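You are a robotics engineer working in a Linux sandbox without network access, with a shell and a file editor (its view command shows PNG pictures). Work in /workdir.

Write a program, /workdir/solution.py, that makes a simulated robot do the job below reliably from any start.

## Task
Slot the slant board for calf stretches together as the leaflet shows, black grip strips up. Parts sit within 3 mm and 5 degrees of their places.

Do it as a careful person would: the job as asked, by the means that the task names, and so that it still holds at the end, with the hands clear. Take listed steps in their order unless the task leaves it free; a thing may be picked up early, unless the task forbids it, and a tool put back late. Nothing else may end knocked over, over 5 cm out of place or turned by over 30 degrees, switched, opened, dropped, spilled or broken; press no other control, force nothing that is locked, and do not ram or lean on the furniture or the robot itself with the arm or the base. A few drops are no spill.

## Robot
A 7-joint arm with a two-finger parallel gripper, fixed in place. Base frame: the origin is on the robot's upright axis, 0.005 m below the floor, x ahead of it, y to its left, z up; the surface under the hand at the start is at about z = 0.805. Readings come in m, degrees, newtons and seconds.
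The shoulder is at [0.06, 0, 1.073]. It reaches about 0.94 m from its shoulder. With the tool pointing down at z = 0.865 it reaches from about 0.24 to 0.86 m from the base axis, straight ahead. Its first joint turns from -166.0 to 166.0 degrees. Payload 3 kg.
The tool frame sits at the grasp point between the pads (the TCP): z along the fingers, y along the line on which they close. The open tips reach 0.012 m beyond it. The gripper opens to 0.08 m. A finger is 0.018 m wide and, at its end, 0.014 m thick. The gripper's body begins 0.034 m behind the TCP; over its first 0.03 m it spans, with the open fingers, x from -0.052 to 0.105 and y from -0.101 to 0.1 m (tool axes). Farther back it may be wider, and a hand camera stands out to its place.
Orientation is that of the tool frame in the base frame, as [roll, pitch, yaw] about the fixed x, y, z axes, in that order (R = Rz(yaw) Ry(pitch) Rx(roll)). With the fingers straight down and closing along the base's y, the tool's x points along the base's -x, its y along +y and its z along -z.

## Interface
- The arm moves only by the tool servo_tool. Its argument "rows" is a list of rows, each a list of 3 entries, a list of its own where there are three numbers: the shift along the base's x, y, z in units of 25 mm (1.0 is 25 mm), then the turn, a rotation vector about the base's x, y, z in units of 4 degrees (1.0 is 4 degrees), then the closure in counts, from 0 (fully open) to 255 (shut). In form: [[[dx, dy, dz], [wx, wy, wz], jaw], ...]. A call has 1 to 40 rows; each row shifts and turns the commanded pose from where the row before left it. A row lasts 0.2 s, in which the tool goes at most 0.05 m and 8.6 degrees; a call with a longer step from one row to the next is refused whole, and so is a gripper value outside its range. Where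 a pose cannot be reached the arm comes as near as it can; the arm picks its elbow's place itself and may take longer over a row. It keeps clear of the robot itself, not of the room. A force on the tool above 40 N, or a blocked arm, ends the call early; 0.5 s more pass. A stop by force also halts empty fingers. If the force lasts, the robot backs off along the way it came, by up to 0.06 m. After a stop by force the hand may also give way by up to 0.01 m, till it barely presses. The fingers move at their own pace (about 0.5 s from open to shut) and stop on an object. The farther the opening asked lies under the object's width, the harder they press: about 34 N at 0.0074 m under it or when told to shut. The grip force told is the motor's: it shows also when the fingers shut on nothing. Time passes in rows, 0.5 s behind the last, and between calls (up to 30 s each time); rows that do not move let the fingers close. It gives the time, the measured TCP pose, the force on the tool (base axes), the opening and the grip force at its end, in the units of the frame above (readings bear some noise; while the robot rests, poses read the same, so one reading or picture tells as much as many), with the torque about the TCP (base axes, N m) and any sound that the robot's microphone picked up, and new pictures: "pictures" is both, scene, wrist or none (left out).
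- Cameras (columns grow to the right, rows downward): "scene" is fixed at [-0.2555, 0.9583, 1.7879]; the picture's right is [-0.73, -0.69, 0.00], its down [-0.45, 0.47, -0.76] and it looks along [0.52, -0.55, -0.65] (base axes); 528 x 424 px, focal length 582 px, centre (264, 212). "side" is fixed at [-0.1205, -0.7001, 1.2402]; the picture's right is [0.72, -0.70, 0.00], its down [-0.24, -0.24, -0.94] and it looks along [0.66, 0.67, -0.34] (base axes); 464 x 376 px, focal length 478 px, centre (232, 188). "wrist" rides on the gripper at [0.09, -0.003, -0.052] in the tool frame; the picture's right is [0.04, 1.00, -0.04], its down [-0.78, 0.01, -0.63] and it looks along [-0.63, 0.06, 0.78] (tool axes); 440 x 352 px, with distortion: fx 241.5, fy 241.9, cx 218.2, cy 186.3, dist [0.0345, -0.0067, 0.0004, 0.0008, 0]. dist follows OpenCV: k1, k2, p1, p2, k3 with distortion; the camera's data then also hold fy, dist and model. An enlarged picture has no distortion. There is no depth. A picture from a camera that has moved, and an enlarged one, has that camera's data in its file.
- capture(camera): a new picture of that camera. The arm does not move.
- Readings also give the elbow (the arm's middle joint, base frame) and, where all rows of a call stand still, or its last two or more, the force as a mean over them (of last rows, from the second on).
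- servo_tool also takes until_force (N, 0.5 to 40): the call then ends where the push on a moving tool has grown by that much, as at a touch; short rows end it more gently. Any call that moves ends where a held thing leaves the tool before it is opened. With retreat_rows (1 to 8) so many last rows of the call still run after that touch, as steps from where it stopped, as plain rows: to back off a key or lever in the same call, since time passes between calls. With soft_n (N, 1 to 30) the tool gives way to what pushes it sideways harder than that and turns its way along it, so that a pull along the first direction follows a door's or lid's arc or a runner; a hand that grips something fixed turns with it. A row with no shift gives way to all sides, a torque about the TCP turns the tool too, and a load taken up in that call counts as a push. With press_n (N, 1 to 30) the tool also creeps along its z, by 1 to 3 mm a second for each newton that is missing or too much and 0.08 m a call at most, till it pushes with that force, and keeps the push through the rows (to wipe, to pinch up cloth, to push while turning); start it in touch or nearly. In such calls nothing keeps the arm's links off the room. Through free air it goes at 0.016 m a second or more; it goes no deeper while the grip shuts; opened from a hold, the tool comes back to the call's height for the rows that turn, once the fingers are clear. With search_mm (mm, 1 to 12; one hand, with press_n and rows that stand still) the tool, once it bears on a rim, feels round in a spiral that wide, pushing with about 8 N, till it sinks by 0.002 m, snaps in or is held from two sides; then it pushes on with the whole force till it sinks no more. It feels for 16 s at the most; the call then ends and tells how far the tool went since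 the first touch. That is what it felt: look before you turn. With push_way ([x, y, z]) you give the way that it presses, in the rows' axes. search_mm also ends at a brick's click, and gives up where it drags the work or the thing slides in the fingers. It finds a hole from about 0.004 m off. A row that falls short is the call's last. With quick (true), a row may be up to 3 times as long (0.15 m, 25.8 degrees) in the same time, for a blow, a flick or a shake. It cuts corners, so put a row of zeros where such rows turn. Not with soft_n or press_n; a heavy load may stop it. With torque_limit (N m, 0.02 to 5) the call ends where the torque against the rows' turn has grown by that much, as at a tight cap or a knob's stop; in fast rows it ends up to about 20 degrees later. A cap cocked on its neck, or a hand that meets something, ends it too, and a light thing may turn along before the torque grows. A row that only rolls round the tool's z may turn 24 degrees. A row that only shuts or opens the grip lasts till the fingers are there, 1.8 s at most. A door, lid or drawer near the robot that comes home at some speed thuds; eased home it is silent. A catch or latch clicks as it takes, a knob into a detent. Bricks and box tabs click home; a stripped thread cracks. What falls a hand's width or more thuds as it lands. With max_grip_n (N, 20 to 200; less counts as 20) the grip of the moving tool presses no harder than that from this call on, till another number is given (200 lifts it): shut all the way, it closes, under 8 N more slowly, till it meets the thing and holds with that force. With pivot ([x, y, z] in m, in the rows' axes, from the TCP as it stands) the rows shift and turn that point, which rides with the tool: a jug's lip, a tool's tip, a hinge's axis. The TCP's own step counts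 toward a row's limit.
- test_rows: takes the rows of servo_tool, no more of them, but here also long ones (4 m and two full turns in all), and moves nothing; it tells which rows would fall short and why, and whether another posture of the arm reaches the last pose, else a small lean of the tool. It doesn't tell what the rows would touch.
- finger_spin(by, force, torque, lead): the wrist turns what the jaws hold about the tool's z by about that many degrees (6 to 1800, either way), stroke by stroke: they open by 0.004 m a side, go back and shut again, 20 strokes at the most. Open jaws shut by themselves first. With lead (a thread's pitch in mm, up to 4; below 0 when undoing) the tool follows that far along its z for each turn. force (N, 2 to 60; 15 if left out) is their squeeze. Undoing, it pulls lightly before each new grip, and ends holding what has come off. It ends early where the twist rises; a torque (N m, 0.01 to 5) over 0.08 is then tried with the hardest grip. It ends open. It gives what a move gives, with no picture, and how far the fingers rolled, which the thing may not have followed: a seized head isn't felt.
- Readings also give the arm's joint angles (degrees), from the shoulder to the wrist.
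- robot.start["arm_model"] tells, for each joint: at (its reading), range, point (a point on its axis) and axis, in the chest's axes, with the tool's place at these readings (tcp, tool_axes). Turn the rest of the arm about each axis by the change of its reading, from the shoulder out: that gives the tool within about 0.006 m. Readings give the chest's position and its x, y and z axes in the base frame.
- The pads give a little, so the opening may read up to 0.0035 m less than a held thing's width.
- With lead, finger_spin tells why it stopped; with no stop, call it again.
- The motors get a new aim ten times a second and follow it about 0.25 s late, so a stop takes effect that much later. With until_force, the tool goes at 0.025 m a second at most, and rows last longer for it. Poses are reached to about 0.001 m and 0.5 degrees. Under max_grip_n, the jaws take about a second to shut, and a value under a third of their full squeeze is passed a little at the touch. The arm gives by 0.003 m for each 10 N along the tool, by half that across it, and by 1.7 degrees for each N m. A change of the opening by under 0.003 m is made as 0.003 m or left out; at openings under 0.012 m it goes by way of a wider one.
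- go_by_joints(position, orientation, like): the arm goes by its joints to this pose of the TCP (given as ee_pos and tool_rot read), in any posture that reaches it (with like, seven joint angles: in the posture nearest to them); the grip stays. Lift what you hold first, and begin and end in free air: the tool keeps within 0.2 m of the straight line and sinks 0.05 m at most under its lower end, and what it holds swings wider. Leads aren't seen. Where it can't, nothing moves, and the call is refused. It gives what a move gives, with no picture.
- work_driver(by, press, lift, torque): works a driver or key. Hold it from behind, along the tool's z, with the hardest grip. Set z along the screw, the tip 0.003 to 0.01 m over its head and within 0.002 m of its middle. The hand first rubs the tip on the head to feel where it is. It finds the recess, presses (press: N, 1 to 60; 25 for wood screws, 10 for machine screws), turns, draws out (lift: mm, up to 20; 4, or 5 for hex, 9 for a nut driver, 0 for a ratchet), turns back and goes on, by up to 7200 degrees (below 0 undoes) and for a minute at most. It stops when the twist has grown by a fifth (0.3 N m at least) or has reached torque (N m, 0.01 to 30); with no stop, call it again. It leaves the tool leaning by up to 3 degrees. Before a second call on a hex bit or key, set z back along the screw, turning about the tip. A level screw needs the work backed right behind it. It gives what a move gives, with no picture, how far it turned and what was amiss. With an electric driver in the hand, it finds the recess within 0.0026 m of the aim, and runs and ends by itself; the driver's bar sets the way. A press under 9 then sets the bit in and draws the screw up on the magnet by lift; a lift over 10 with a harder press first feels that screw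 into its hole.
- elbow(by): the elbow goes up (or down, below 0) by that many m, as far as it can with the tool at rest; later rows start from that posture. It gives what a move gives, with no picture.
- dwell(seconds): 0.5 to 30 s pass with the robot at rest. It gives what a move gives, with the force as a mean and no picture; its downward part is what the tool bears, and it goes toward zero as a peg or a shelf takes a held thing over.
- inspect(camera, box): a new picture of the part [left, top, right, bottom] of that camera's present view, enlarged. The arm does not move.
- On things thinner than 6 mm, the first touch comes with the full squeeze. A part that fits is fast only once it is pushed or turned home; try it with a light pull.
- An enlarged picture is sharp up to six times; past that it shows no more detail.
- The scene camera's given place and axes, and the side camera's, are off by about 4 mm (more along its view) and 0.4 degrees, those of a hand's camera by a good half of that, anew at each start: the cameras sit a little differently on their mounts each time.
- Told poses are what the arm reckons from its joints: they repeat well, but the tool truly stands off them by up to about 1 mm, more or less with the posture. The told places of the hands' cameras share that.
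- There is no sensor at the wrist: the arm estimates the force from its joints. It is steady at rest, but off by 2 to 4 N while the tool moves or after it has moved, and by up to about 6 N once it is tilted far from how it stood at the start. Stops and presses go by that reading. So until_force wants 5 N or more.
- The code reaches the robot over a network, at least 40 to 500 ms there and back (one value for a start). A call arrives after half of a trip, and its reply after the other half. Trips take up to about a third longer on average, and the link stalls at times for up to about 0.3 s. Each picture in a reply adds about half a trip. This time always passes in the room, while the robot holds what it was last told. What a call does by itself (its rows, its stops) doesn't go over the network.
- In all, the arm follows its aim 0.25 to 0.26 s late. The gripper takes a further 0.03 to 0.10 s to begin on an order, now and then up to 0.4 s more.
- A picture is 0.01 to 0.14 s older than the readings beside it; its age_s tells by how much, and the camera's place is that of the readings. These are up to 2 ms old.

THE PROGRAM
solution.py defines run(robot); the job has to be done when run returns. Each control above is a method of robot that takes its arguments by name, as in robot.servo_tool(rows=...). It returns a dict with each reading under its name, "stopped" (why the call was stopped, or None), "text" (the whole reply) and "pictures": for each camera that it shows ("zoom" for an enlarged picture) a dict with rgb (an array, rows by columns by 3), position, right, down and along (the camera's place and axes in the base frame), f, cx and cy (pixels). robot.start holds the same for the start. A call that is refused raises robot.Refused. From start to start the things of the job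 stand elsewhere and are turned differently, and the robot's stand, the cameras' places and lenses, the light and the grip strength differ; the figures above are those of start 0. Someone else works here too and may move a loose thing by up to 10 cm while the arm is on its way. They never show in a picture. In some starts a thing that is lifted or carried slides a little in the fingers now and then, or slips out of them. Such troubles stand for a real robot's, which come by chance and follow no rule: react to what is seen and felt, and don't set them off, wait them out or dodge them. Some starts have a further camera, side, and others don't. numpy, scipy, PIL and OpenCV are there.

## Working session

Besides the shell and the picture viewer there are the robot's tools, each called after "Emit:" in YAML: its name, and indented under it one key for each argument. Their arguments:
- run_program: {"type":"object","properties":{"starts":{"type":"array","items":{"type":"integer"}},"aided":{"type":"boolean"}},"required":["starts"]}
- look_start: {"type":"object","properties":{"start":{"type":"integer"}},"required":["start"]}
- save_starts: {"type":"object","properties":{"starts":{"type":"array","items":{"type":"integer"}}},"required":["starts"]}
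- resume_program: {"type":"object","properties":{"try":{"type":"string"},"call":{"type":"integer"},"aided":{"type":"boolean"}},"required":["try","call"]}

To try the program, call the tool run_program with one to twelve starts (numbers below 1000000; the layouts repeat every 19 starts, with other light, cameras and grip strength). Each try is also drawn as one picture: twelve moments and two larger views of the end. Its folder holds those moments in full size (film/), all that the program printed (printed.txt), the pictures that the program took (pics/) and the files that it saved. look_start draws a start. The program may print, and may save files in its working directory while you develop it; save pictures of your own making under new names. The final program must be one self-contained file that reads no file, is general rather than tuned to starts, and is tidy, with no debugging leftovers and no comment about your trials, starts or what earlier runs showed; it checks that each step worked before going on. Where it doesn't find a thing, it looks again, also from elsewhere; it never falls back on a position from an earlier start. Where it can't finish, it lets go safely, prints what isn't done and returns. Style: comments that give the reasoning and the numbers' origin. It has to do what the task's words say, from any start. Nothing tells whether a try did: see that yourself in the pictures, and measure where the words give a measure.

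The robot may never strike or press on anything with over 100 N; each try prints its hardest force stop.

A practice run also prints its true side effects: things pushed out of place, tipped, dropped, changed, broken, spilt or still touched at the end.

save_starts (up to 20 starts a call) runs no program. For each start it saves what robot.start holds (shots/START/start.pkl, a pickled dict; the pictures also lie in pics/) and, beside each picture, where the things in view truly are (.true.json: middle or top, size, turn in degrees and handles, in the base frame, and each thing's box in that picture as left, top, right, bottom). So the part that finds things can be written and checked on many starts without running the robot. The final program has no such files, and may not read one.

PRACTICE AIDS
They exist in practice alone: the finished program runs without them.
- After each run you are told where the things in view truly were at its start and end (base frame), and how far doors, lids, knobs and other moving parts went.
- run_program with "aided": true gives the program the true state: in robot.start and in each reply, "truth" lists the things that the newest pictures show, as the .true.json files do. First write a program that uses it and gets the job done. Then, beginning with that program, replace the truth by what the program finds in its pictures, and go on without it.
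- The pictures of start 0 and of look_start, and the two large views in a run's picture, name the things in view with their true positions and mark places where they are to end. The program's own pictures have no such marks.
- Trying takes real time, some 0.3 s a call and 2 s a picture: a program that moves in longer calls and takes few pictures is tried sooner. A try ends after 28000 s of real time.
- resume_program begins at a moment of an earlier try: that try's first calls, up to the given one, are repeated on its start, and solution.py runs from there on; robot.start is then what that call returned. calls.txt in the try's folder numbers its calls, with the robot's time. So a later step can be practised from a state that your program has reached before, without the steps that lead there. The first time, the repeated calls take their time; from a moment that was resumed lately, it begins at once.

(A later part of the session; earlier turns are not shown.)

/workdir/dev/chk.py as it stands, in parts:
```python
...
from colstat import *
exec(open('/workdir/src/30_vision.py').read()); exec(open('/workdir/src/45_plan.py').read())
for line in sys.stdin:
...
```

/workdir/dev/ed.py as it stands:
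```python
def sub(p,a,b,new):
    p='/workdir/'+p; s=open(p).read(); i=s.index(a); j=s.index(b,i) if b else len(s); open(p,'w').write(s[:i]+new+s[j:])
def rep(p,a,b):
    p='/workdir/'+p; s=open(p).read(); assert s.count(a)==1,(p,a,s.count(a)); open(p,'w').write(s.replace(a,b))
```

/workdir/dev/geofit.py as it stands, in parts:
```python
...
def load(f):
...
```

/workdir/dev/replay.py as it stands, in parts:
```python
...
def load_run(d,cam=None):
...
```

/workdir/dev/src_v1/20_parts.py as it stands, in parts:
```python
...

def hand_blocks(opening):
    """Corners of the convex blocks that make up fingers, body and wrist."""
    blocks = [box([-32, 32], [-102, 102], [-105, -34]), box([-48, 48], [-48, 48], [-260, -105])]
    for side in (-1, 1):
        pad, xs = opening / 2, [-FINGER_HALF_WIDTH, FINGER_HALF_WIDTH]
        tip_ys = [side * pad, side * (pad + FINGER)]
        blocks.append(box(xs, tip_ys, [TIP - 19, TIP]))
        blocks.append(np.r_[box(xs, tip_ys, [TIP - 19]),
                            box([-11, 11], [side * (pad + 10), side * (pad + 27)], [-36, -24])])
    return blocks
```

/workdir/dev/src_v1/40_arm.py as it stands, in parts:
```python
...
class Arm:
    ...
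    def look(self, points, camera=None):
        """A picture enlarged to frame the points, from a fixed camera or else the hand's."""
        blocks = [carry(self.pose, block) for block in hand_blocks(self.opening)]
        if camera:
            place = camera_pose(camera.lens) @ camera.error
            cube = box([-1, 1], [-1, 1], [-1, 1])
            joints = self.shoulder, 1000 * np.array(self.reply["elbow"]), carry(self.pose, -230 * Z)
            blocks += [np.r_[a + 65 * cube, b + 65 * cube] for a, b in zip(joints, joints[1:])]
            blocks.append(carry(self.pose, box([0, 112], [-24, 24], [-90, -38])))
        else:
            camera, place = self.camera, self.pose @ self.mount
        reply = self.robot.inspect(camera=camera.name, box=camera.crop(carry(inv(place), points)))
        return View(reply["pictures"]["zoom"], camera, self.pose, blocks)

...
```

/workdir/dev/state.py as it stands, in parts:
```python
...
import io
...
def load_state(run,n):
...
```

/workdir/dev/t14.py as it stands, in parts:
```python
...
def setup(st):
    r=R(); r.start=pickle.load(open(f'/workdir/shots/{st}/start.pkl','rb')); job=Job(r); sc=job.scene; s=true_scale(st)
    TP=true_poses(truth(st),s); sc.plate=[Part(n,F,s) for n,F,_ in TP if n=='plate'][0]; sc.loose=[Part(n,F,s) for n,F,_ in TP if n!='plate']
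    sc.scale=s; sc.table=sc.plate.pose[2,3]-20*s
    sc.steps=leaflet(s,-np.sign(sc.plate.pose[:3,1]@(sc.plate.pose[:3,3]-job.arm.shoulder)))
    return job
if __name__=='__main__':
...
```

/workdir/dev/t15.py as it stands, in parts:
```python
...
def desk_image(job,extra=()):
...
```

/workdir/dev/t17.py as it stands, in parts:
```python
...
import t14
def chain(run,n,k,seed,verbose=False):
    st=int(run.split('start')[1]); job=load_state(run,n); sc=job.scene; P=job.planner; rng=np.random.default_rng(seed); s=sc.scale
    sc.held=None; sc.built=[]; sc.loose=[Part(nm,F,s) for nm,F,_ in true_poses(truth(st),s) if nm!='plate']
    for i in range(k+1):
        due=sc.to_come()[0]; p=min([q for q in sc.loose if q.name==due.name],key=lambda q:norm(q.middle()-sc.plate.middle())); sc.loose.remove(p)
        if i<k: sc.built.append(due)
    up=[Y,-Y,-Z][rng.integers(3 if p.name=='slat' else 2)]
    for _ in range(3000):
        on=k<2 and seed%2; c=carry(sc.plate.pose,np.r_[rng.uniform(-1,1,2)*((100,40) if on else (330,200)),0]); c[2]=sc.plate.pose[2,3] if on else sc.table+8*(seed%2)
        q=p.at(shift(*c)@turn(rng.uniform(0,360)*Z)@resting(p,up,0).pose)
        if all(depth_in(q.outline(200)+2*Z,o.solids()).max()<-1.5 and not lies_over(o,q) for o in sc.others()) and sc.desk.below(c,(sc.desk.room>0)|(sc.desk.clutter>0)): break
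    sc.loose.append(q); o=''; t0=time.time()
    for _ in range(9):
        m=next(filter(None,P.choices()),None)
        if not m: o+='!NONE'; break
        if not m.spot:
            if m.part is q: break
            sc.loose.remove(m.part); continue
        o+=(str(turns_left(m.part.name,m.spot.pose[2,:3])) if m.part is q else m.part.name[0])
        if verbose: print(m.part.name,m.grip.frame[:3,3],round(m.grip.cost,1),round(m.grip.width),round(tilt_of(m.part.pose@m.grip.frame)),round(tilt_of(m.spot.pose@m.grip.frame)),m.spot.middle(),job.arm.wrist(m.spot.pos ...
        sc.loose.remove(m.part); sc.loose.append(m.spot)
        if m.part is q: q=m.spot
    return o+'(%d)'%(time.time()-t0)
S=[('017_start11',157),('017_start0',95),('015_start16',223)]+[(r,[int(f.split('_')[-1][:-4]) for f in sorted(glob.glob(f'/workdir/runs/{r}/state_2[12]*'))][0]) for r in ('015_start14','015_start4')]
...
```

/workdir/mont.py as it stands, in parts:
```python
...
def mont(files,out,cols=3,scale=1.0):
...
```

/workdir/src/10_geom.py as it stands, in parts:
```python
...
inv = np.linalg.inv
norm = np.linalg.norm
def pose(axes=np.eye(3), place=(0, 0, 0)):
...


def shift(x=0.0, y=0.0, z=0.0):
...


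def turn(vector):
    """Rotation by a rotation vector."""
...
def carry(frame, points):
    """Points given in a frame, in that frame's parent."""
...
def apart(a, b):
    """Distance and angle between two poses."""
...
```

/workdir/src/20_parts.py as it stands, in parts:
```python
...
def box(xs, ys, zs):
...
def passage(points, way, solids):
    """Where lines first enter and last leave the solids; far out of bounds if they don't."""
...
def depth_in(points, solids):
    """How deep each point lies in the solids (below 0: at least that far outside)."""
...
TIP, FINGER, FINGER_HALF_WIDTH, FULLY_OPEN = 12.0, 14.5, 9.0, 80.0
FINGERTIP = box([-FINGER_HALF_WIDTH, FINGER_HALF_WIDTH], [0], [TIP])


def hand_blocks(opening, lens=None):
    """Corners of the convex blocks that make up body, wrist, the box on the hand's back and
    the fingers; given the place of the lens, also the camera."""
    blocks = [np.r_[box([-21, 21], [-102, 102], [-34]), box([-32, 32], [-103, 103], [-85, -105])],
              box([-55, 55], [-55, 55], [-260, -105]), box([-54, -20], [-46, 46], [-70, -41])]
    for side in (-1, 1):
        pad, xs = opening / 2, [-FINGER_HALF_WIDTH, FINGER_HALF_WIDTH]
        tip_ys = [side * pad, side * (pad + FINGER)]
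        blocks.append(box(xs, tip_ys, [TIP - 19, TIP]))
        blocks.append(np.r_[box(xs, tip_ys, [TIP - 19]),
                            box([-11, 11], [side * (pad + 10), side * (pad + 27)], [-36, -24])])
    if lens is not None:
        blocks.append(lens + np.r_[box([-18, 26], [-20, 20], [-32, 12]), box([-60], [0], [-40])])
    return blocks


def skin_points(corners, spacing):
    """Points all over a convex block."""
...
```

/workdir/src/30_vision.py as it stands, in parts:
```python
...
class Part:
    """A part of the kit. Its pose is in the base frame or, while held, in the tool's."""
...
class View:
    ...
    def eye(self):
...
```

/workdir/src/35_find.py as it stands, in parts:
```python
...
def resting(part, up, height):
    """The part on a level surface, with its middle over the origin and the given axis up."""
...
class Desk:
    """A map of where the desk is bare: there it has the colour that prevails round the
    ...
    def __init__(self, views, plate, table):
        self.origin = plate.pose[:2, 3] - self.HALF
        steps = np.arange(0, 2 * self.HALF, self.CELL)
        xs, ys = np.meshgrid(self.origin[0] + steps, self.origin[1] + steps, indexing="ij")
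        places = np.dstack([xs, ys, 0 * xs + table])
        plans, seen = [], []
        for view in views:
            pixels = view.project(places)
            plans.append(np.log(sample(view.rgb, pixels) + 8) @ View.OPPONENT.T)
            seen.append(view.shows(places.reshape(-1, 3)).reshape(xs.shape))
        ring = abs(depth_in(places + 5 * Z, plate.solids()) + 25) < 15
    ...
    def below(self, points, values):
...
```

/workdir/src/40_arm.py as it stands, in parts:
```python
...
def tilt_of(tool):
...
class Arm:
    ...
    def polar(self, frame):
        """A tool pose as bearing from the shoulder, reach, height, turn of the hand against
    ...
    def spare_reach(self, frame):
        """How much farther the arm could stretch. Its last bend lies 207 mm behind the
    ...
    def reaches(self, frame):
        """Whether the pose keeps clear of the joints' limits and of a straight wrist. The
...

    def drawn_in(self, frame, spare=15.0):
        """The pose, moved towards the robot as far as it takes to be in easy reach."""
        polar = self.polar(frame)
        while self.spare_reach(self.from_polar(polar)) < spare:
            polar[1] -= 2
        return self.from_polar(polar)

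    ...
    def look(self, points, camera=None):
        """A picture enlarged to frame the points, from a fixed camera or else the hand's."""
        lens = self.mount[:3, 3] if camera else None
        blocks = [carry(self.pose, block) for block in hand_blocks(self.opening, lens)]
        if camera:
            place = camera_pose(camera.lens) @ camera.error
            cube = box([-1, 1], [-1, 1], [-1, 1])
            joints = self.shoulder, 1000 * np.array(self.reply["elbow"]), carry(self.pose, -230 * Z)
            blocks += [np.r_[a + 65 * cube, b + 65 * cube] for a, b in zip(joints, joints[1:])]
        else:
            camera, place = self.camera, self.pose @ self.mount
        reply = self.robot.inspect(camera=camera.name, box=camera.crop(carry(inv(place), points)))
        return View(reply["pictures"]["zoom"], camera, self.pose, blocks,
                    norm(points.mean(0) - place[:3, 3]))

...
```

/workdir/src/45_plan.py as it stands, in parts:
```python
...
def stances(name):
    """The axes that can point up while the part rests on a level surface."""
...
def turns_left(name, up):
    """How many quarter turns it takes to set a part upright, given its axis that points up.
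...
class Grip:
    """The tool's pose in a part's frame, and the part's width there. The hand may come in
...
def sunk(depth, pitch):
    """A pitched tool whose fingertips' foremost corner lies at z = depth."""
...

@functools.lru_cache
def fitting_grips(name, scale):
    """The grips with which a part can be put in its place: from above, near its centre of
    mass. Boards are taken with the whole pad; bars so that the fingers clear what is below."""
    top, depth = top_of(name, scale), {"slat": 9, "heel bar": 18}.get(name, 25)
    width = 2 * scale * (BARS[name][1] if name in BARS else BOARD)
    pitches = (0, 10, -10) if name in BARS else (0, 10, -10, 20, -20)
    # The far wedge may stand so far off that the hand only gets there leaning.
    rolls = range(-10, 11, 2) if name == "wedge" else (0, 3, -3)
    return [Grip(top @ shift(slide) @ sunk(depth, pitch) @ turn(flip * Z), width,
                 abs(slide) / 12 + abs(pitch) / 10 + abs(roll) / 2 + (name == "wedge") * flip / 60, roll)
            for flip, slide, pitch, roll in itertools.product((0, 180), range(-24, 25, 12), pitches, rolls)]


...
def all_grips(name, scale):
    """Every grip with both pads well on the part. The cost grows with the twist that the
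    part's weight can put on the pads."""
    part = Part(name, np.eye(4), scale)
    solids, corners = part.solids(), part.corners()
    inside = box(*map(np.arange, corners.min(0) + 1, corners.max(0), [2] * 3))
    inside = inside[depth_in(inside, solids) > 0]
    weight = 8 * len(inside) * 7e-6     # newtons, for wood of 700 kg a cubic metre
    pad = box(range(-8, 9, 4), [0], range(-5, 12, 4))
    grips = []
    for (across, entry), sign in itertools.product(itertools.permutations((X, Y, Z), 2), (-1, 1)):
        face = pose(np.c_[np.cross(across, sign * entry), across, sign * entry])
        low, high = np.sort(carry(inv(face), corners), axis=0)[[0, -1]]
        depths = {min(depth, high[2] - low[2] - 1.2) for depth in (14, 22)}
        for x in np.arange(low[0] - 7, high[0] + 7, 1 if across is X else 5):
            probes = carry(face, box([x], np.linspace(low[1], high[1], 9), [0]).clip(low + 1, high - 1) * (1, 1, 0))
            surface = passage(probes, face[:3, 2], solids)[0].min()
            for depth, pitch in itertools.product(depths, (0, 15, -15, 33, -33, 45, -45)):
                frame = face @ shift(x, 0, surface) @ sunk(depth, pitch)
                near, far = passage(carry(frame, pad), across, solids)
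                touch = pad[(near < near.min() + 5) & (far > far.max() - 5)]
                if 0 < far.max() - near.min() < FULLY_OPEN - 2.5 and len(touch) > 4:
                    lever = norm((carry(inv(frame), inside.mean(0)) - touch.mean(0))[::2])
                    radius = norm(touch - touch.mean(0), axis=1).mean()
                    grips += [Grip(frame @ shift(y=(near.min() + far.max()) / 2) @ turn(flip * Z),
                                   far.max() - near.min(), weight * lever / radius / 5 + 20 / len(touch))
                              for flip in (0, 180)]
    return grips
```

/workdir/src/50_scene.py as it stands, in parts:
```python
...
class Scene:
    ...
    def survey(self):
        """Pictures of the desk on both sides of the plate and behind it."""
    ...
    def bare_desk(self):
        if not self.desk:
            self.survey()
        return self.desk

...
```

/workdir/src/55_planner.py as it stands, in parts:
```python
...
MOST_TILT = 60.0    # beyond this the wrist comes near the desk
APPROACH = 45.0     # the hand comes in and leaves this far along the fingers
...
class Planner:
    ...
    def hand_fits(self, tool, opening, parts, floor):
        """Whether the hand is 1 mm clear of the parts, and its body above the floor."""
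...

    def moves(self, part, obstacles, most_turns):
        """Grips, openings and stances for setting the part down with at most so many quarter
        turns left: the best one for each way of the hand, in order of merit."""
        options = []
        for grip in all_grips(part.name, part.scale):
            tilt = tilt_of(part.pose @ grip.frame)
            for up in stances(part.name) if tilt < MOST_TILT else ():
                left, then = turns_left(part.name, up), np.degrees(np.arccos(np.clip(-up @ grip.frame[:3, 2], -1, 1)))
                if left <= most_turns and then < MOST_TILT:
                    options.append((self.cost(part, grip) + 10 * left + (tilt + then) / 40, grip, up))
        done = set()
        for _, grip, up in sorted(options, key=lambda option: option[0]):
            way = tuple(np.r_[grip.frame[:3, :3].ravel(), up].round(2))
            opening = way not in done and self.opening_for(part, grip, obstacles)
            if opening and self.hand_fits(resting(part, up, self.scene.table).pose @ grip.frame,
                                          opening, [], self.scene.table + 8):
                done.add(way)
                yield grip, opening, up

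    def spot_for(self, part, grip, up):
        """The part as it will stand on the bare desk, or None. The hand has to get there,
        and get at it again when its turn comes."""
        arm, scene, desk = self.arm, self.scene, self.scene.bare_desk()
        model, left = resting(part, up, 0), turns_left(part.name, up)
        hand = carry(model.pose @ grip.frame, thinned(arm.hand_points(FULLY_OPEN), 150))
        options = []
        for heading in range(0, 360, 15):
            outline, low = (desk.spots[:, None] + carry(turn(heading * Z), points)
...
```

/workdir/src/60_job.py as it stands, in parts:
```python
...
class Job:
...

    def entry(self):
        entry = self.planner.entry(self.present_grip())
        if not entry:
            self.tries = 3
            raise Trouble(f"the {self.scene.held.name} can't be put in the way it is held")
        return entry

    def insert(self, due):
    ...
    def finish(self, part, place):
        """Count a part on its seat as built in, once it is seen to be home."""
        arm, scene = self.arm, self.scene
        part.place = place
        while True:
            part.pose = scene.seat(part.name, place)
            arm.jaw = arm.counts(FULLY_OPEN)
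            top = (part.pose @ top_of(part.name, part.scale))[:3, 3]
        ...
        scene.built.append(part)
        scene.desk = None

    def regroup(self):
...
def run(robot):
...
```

```bash
cd /workdir/dev; python3 - <<'EOF'
from ed import *
sub('src/45_plan.py','@functools.lru_cache\ndef all_grips',None,'''def grips_along(part, face, pitch):
    """The grips that come in through a face of the part (a frame: the jaws close along its y
    and enter along its z) and have 40 square mm of each pad on the part. The cost grows with
    the twist that the part's weight can put on the pads."""
    solids, corners = part.solids(), part.corners()
    inside = box(*map(np.arange, corners.min(0) + 2, corners.max(0), [4] * 3))
    inside = inside[depth_in(inside, solids) > 0]
    weight = 4 ** 3 * len(inside) * 7e-6    # newtons, for wood of 700 kg a cubic metre
    pad = box(range(-8, 9, 2), [0], range(-5, 12, 2))
    low, high = np.sort(carry(inv(face), corners), axis=0)[[0, -1]]
    for x in np.arange(low[0] - 7, high[0] + 7, 1 if high[0] - low[0] < 110 else 4):
        probes = box([x], np.linspace(low[1], high[1], 9), [0]).clip(low + 1, high - 1) * (1, 1, 0)
        surface = passage(carry(face, probes), face[:3, 2], solids)[0].min()
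        for depth in {min(depth, high[2] - low[2] - 1.2) for depth in (14, 22)}:
            frame = face @ shift(x, 0, surface) @ sunk(depth, pitch)
            near, far = passage(carry(frame, pad), face[:3, 1], solids)
            touch, width = pad[(near < near.min() + 5) & (far > far.max() - 5)], far.max() - near.min()
            if 0 < width < FULLY_OPEN - 2.5 and len(touch) >= 10:
                lever = norm((carry(inv(frame), inside.mean(0)) - touch.mean(0))[::2])
                radius = norm(touch - touch.mean(0), axis=1).mean()
                yield Grip(frame @ shift(y=near.min() + width / 2), width,
                           weight * lever / radius / 5 + 80 / len(touch))


@functools.lru_cache
def all_grips(name, scale):
    """For each way of turning the hand: the grips that keep it off the part, best first, and
    thinned out to one in 8 mm."""
    part, groups = Part(name, np.eye(4), scale), []
    for (across, entry), sign, pitch in itertools.product(
            itertools.permutations((X, Y, Z), 2), (-1, 1), (0, 15, -15, 33, -33, 45, -45)):
        face = pose(np.c_[np.cross(across, sign * entry), across, sign * entry])
        grips = sorted(grips_along(part, face, pitch), key=lambda grip: grip.cost)
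        for flip in (0, 180):
            groups.append([])
            for grip in grips:
                frame = grip.frame @ turn(flip * Z)
                if (all(norm(frame - other.frame) >= 8 for other in groups[-1])
                        and hand_clears(frame, min(grip.width + 3.2, FULLY_OPEN), [part])):
                    groups[-1].append(Grip(frame, grip.width, grip.cost))
    return list(filter(None, groups))


def hand_clears(tool, opening, parts):
    """Whether the hand is 1 mm clear of the parts."""
    points = carry(tool, hand_points(round(opening * 2) / 2))
    for part in parts:
        corners = part.corners()
        near = points[((points > corners.min(0) - 6) & (points < corners.max(0) + 6)).all(1)]
        if len(near) and depth_in(near, part.solids(pegs=True)).max() > -1:
            return False
    return True
''')
sub('src/40_arm.py','    @functools.lru_cache\n    def hand_points','    def drawn_in(','')
open('/workdir/src/20_parts.py','a').write('''

@functools.lru_cache(maxsize=None)
def hand_points(opening):
    """Points all over the hand and its camera; close together on the fingers."""
    return np.concatenate([skin_points(block, np.interp(block[:, 2].max(), (-105, -40, -7), (20, 8, 4.5)))
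                           for block in hand_blocks(opening) + [CAMERA_BLOCK]])
''')
EOF
cd /workdir; python3 - <<'EOF'
import pickle,numpy as np
from scipy.spatial.transform import Rotation as R
for s in range(19):
    a=pickle.load(open(f'shots/{s}/start.pkl','rb')); M=R.from_euler('xyz',a['tool_rot'],degrees=True).as_matrix(); print((M.T@(np.array(a['pictures']['wrist']['position'])-a['ee_pos'])*1000).round().astype(int).tolist(),end=' ')
EOF
grep -n "hand_points\|hand_blocks\|hand_fits\|on_bare_desk" src/*.py dev/replay.py dev/state.py | cut -c1-140
```

```text
[91, -3, -52] [84, 5, -51] [84, -6, -49] [94, -5, -53] [87, 4, -55] [90, 3, -52] [88, -6, -54] [91, -2, -49] [87, -2, -52] [84, -5, -50] [90, -3, -54] [92, -6, -54] [92, -2, -54] [90, -1, -54] [87, -5, -53] [83, -3, -51] [86, 5, -49] [85, 4, -50] [93, 3, -53] src/20_parts.py:260:def hand_blocks(opening, lens=None):
src/20_parts.py:288:def hand_points(opening):
src/20_parts.py:291:                           for block in hand_blocks(opening) + [CAMERA_BLOCK]])
src/30_vision.py:14:        self.on_bare_desk = False
src/40_arm.py:180:        blocks = [carry(self.pose, block) for block in hand_blocks(self.opening, lens)]
src/45_plan.py:165:    points = carry(tool, hand_points(round(opening * 2) / 2))
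src/50_scene.py:48:            points = np.r_[carry(tool, arm.hand_points(FULLY_OPEN)),
src/55_planner.py:18:    def hand_fits(self, tool, opening, parts, floor):
src/55_planner.py:20:        own = self.arm.hand_points(round(opening * 2) / 2)
src/55_planner.py:35:        floor = scene.table + (8 if part.on_bare_desk else 32)
src/55_planner.py:38:        if (self.hand_fits(part.pose @ grip.frame, openings[-1], [part], floor)
src/55_planner.py:39:                and self.hand_fits(tool, openings[-1], others, floor) and self.arm.reaches(tool)):
src/55_planner.py:41:                if all(self.hand_fits(tool @ shift(z=-back), opening, others, floor) for back in (0, 15, 30, APPROACH))
src/55_planner.py:60:            if arm.reaches(tool) and self.hand_fits(tool, grip.width, build, scene.table + 32):
src/55_planner.py:91:            if opening and self.hand_fits(resting(part, up, self.scene.table).pose @ grip.frame,
src/55_planner.py:101:        hand = carry(model.pose @ grip.frame, thinned(arm.hand_points(FULLY_OPEN), 150))
src/55_planner.py:117:            placed.on_bare_desk, region = True, (heading, *spot // 80)
src/55_planner.py:131:        for most_turns in (left - part.on_bare_desk, left + 1):
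dev/replay.py:8:            k=ids.index(n); f=F[k]; c=json.load(open(f[:-3]+'json')); c['rgb']=cv2.imread(f)[...,::-1]; w=L['views'][k]; s[n
dev/state.py:14:        V.append(View(c,job.arm.camera,tool,[carry(tool,b) for b in hand_blocks(80)],420)); V[-1].id=0
```

```bash
cd /workdir/dev; python3 - <<'EOF'
from ed import *
rep('src/20_parts.py','''def hand_blocks(opening, lens=None):
    """Corners of the convex blocks that make up body, wrist, the box on the hand's back and
    the fingers; given the place of the lens, also the camera."""''','''def hand_blocks(opening):
    """Corners of the convex blocks that make up body, wrist, the box on the hand's back and
    the fingers."""''')
rep('src/20_parts.py','''    if lens is not None:
        blocks.append(lens + np.r_[box([-18, 26], [-20, 20], [-32, 12]), box([-60], [0], [-40])])
''','')
rep('src/20_parts.py','''[0], [TIP])
''','''[0], [TIP])
# The camera on its stalk, with the 6 mm by which it may sit off on its bracket.
CAMERA_BLOCK = np.r_[box([64, 120], [-26, 26], [-87, -37]), box([28], [0], [-92])]
''')
rep('src/40_arm.py','''        lens = self.mount[:3, 3] if camera else None
        blocks = [carry(self.pose, block) for block in hand_blocks(self.opening, lens)]
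        if camera:
''','''        blocks = [carry(self.pose, block) for block in hand_blocks(self.opening)]
        if camera:
            blocks.append(carry(self.pose, CAMERA_BLOCK))
''')
rep('src/50_scene.py','arm.hand_points(FULLY_OPEN)','hand_points(FULLY_OPEN)')
rep('src/30_vision.py','        self.on_bare_desk = False\n','        self.set_aside = False      # whether the robot has put it where it lies\n')
rep('src/50_scene.py','''        if not self.desk:
            self.survey()
''','''        if self.desk.stale and not self.held:
            self.survey()
''')
rep('src/35_find.py','''        self.origin = plate.pose[:2, 3] - self.HALF
''','''        self.origin, self.stale = plate.pose[:2, 3] - self.HALF, False
''')
rep('src/60_job.py','        scene.desk = None\n','        scene.desk.stale = True\n')
sub('src/55_planner.py','    def hand_fits(','    def entry(','''    def hand_fits(self, tool, opening, parts):
        """Whether the hand is clear of the parts and the desk. Where the desk isn't bare there
        may be the parts' stands, which are up to 30 mm high."""
        desk, own = self.scene.desk, hand_points(round(opening))
        points = carry(tool, own)
        floor = np.where(own[:, 2] > -37, -1.5, np.where(desk.below(points, desk.clutter), 32, 8))
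        return (points[:, 2] - self.scene.table > floor).all() and hand_clears(tool, opening, parts)

    def opening_for(self, part, grip, obstacles):
        """The widest opening with which the hand can come in for the grip, or None."""
        tool = part.pose @ grip.rolled
        others = [other for other in obstacles if other is not part and not other.held]
        openings = [min(grip.width + 2 * room, FULLY_OPEN) for room in (8, 5, 3, 1.6)]
        if self.hand_fits(tool, openings[-1], others) and self.arm.reaches(tool):
            for opening in openings:
                if all(self.hand_fits(tool @ shift(z=-back), opening, others) for back in (0, 15, 30, APPROACH)):
                    return opening
        return None

    def cost(self, part, grip):
        """A grip is dearer where one like it has failed, and with the camera turned outwards."""
        tool = part.pose @ grip.rolled
        failures = sum(np.less(apart(tool, other), (15, 12)).all() for other in self.failed)
        return grip.cost + 3 * failures + abs(self.arm.polar(tool)[3] - 20) / 100

''')
rep('src/55_planner.py','self.hand_fits(tool, grip.width, build, scene.table + 32)','self.hand_fits(tool, grip.width, build)')
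sub('src/55_planner.py','    def moves(','    def spot_for(','''    def moves(self, part, obstacles, most_turns):
        """Grips, openings and stances for setting the part down with at most so many quarter
        turns left: the best one for each way of the hand, in order of merit."""
        options = []
        for grips, up in itertools.product(all_grips(part.name, part.scale), stances(part.name)):
            left = turns_left(part.name, up)
            tilts = np.degrees(np.arccos(np.clip(-grips[0].frame[:3, 2] @ np.c_[part.pose[2, :3], up], -1, 1)))
            if left <= most_turns and tilts.max() < MOST_TILT:
                options.append((self.cost(part, grips[0]) + 10 * left + tilts.sum() / 40, grips, up))
        for _, grips, up in sorted(options, key=lambda option: option[0]):
            placed = resting(part, up, 0).pose
            for grip in sorted(grips, key=lambda grip: self.cost(part, grip)) if self.failed else grips:
                own = hand_points(round(grip.width))
                if (carry(placed @ grip.frame, own)[:, 2] > np.where(own[:, 2] > -37, 0, 8)).all():
                    opening = self.arm.spare_reach(part.pose @ grip.frame) > 0 and self.opening_for(part, grip, obstacles)
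                    if opening:
                        yield grip, opening, up
                        break

''')
rep('src/55_planner.py','arm.hand_points(FULLY_OPEN)','hand_points(FULLY_OPEN)')
rep('src/55_planner.py','placed.on_bare_desk, region','placed.set_aside, region')
rep('src/55_planner.py','left - part.on_bare_desk','left - part.set_aside')
rep('src/45_plan.py','''    return [Grip(top @ shift(slide) @ sunk(depth, pitch) @ turn(flip * Z), width,
                 abs(slide) / 12 + abs(pitch) / 10 + abs(roll) / 2 + (name == "wedge") * flip / 60, roll)
            for flip, slide, pitch, roll in itertools.product((0, 180), range(-24, 25, 12), pitches, rolls)]
''','''    grips = []
    for flip, slide, pitch in itertools.product((0, 180), range(-24, 25, 12), pitches):
        frame = top @ shift(slide) @ sunk(depth, pitch) @ turn(flip * Z)
        cost = abs(slide) / 12 + abs(pitch) / 10 + (name == "wedge") * flip / 60
        if hand_clears(frame, width + 4, [Part(name, np.eye(4), scale)]):
            grips += [Grip(frame, width, cost + abs(roll) / 2, roll) for roll in rolls]
    return grips
''')
rep('dev/t17.py',"sc.held=None;","sc.held=None; sc.desk.stale=False; P.failed=[];")
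rep('dev/t14.py',"    return job","    sc.desk=Desk.__new__(Desk); sc.desk.origin=np.zeros(2); sc.desk.clutter=np.ones((2,2),bool)\n    return job")
EOF
cat > /tmp/p.py <<'EOF'
import sys; sys.path.insert(0,'/workdir/dev')
from t17 import *
import cProfile,pstats
for n in ('tall rib','low rib','wedge','slat','heel bar'):
    t=time.time(); g=all_grips(n,.988); print(n,len(g),sum(map(len,g)),round(time.time()-t,1))
for s in (.92,.95,.988,1.03,1.07): print(s,[(round(g[0].cost,1),round(tilt_of(turn(90*X)@g[0].frame))) for g in all_grips('tall rib',s) if abs(g[0].frame[0,1])>.9 and g[0].frame[1,2]<-.4])
cProfile.run("print(chain(*S[0],0,1,True))",'/tmp/prof'); pstats.Stats('/tmp/prof').sort_stats('cumtime').print_stats(12)
EOF
timeout 550 python3 /tmp/p.py | grep -v '^$' | cut -c1-200
```

```text
tall rib 86 1515 3.1
low rib 148 1884 2.7
wedge 77 1823 4.7
slat 112 1806 1.6
heel bar 112 2320 1.7
0.92 [(np.float64(5.1), 0), (np.float64(5.1), 0), (np.float64(6.7), 15), (np.float64(6.7), 15), (np.float64(7.3), 15), (np.float64(7.3), 15), (np.float64(8.1), 33), (np.float64(9.4), 57), (np.float64(
0.95 [(np.float64(5.4), 0), (np.float64(5.4), 0), (np.float64(6.2), 15), (np.float64(6.2), 15), (np.float64(7.7), 15), (np.float64(7.7), 15), (np.float64(7.7), 33), (np.float64(11.0), 33), (np.float64
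0.988 [(np.float64(5.6), 0), (np.float64(5.6), 0), (np.float64(6.3), 15), (np.float64(6.3), 15), (np.float64(7.1), 15), (np.float64(7.1), 15), (np.float64(7.3), 33), (np.float64(11.4), 33), (np.float6
1.03 [(np.float64(5.2), 0), (np.float64(5.2), 0), (np.float64(5.8), 15), (np.float64(5.8), 15), (np.float64(7.4), 15), (np.float64(7.4), 15), (np.float64(7.0), 33), (np.float64(9.7), 33), (np.float64(
1.07 [(np.float64(4.8), 0), (np.float64(4.8), 0), (np.float64(5.9), 15), (np.float64(5.9), 15), (np.float64(6.5), 15), (np.float64(6.5), 15), (np.float64(6.6), 33), (np.float64(9.7), 33), (np.float64(
tall rib [  0.     7.27 -10.04] 5.6 71 0 0 [-38.77 691.41 805.17] (np.float64(42.26226693312665), np.float64(108.27713637049919))
tall rib [  0.    11.93 -12.7 ] 10.0 71 45 45 [-18.77 731.41 847.16] (np.float64(55.22221461682237), np.float64(114.48520188228343))
tall rib [-69.03   0.    43.96] 3.4 12 57 33 [-18.77 691.41 875.31] (np.float64(50.09962090805126), np.float64(101.61785186658864))
tall rib [-69.03   0.    77.96] 4.1 12 33 57 [681.23 -88.59 847.16] (np.float64(51.68959531550803), np.float64(139.76336350332622))
3210(6)
Mon Jan  4 16:55:54 2027    /tmp/prof
         4986749 function calls (4968582 primitive calls) in 6.265 seconds
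   Ordered by: cumulative time
   List reduced from 358 to 12 due to restriction <12>
   ncalls  tottime  percall  cumtime  percall filename:lineno(function)
        1    0.000    0.000    6.265    6.265 {built-in method builtins.exec}
        1    0.000    0.000    6.265    6.265 <string>:1(<module>)
        1    0.002    0.002    6.265    6.265 /workdir/dev/t17.py:4(chain)
     11/6    0.000    0.000    6.250    1.042 {built-in method builtins.next}
       14    0.000    0.000    6.250    0.446 55_planner:130(choices)
        4    0.003    0.001    5.243    1.311 55_planner:119(detour)
       16    0.039    0.002    4.726    0.295 55_planner:69(moves)
        1    0.039    0.039    3.888    3.888 45_plan:148(all_grips)
26835/8709    0.020    0.000    3.412    0.000 {built-in method builtins.sorted}
     4366    0.156    0.000    2.754    0.001 45_plan:124(grips_along)
    13375    0.128    0.000    1.690    0.000 <string>:56(passage)
    65511    0.904    0.000    1.445    0.000 <string>:47(crossings)
```

```bash
cd /workdir/dev; (timeout 560 python3 t17.py 0 1 4 > /tmp/a.txt 2>&1 & timeout 560 python3 t17.py 2 6 3 > /tmp/b.txt 2>&1; wait); cat /tmp/a.txt /tmp/b.txt
```

```text
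0 017_start11 !NONE(3) 3210(1) 3210(1)
0 017_start0 3210(5) 210(1) 210(1)
0 015_start16 !NONE(3) 210(0) 210(0)
0 015_start14 !NONE(3) 210(0) lh!NONE(5)
0 015_start4 l!NONE(6) 210(0) s!NONE(2)
1 017_start11 10(3) 10(0) 210(0)
1 017_start0 210(4) 10(0) 210(1)
1 015_start16 210(3) 10(0) 10(0)
1 015_start14 210(1) 10(0) 10(0)
1 015_start4 210(0) 10(0) 210(0)
4 017_start11 10(2) 10(0) 10(0)
4 017_start0 10(2) 10(0) 10(0)
4 015_start16 s210(4) 1s0(0) s210(0)
4 015_start14 s21111111(11) s10(1) 1s0(0)
4 015_start4 s210(3) s10(0) s10(0)
2 017_start11 10(5) 210(1) 210(1)
2 017_start0 210(5) 210(0) 210(0)
2 015_start16 210(4) 210(1) 210(1)
2 015_start14 h!NONE(8) !NONE(0) h!NONE(2)
2 015_start4 210(4) 210(1) 210(1)
6 017_start11 10(4) 10(0) 10(2)
6 017_start0 222222222(59) 10(0) 222222222(101)
6 015_start16 210(4) 10(0) 210(2)
6 015_start14 210(2) 10(0) 10(0)
6 015_start4 210(3) 10(0) 210(1)
3 017_start11 210(1) 210(0) 210(1)
3 017_start0 210(0) 210(0) 210(0)
3 015_start16 210(1) 210(0) 210(1)
3 015_start14 !NONE(0) 10(0) h!NONE(1)
3 015_start4 210(0) 210(0) 210(0)
```

```bash
cd /workdir/dev; python3 - <<'EOF'
from ed import *
rep('dev/t17.py','def chain(','''@functools.lru_cache
def desk_of(run,n):
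    sc=load_state(run,n).scene; L,D,ids,cam=load_run('/workdir/runs/'+run); W=[w[0] for w in L['views'] if w[3]==0]
    return Desk([D[i] for i in W[13:25]],sc.plate,sc.table)
def chain(''')
rep('dev/t17.py','sc.desk.stale=False;','sc.desk=desk_of(run,n);')
rep('dev/t17.py',"    return o+'(%d)'","    chain.job,chain.q=job,q\n    return o+'(%d)'")
rep('dev/t17.py',"for _ in range(9):","for _ in range(verbose or 7):")
EOF
python3 - <<'EOF'
from t17 import *
from t15 import desk_image
np.set_printoptions(legacy='1.25'); ims=[]
for a in ((0,0,0),(2,0,0),(4,0,0),(4,0,2),(3,2,0),(1,6,0)):
    print(a,chain(*S[a[0]],*a[1:],2)); ims.append(cv2.resize(desk_image(chain.job,[chain.q]),None,fx=.7,fy=.7,interpolation=cv2.INTER_AREA))
    P=chain.job.planner; q=chain.q; print('   ',[(up.tolist(),round(tilt_of(q.pose@g.frame)),bool(P.spot_for(q,g,up))) for g,o,up in itertools.islice(P.moves(q,P.scene.others(),3),4)])
mont(ims,'/workdir/pics/a.png',2)
EOF
```

```text
(0, 0, 0) !NONE(3)
    []
(2, 0, 0) !NONE(3)
    []
low rib [ 0.38  0.   36.23] 1.2 12 0 0 [ 577.04 -473.63  837.4 ] (48.54863424914696, -17.524330354083688)
(4, 0, 0) l!NONE(6)
    []
slat [-0.6   0.   -2.88] 1.3 36 0 0 [ 577.04 -473.63  816.3 ] (45.46207745972069, 147.45862609238776)
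(4, 0, 2) s!NONE(1)
    []
heel bar [ -2.01   0.   -10.  ] 1.1 27 0 0 [830.68 -95.49 819.38] (59.99446669252986, -37.8311452843882)
(3, 2, 0) h(8)
    [([-0.0, -1.0, -0.0], 0, False), ([-0.0, -1.0, -0.0], 15, False), ([-0.0, -1.0, -0.0], 0, False), ([-0.0, -1.0, -0.0], 15, False)]
slat [  1.    0.  -13.2] 1.1 38 0 0 [ 520.38 -551.51  813.8 ] (47.72189108266541, 5.163324545322553)
slat [  1.    0.  -13.2] 1.1 38 0 0 [ 520.38 -551.51  813.8 ] (47.72189108266541, 5.163324545322553)
(1, 6, 0) 22(8)
    [([1.0, 0.0, 0.0], 33, False), ([-0.0, -0.0, -1.0], 0, True), ([-0.0, -0.0, -1.0], 15, True), ([-0.0, -0.0, -1.0], 15, True)]
```

View /workdir/pics/a.png

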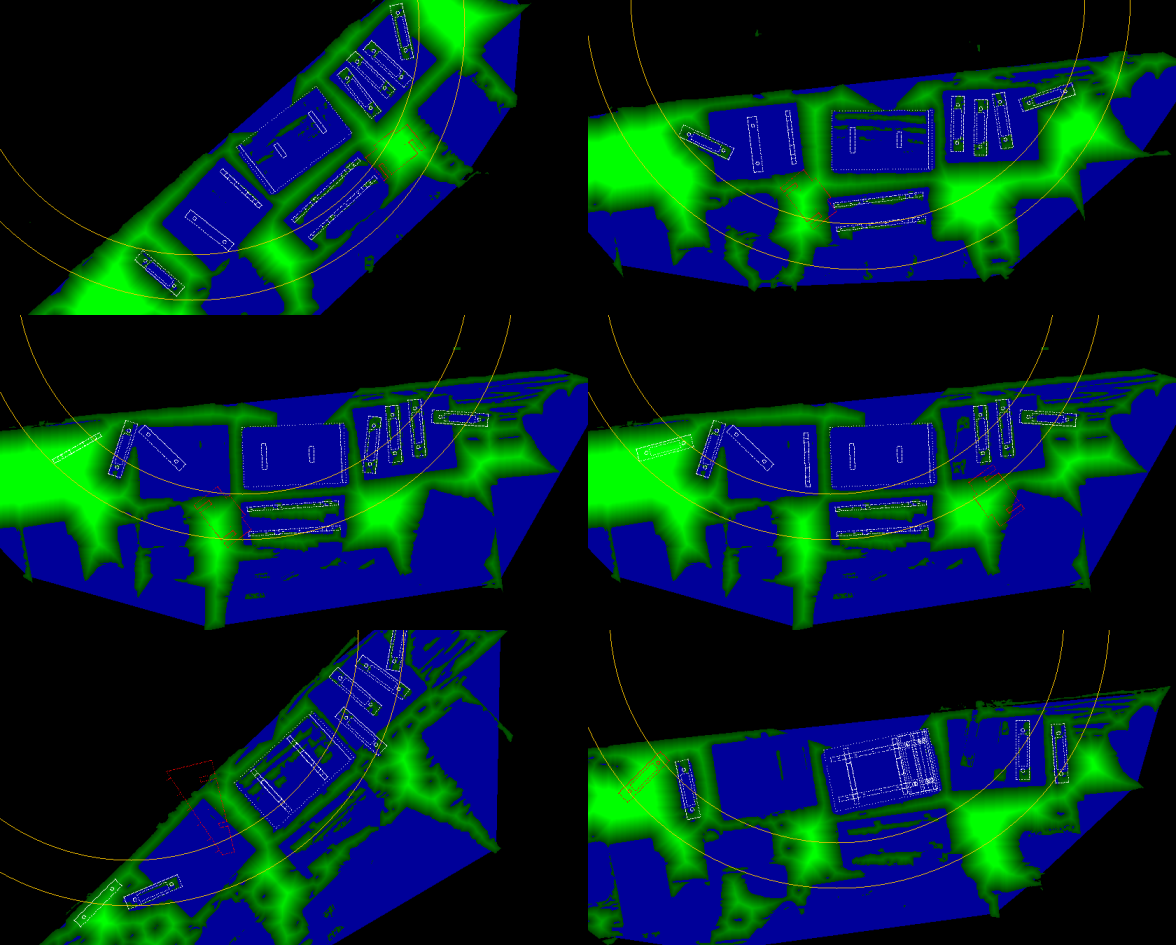

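```bash
cd /workdir && cat build.sh && wc -l src/*.py dev/hooks.py
```

```text
#!/bin/bash
# build.sh [RUNDIR CALL] : with arguments, embeds the saved state for resume_program; EXTRA=file adds test code
cd /workdir; cat src/*.py dev/hooks.py $EXTRA > solution.py
if [ -n "$1" ]; then python3 -c "
import base64,zlib;print('import base64,zlib; RESUME = $2; _STATE = zlib.decompress(base64.b64decode(%r))'%base64.b64encode(zlib.compress(open('runs/$1/state_$2.pkl','rb').read())))" >> solution.py; fi
python3 -m py_compile solution.py
    73 src/10_geom.py
   291 src/20_parts.py
   349 src/30_vision.py
   222 src/35_find.py
   213 src/40_arm.py
   175 src/45_plan.py
   330 src/50_scene.py
   150 src/55_planner.py
   282 src/60_job.py
    71 dev/hooks.py
  2156 total
```

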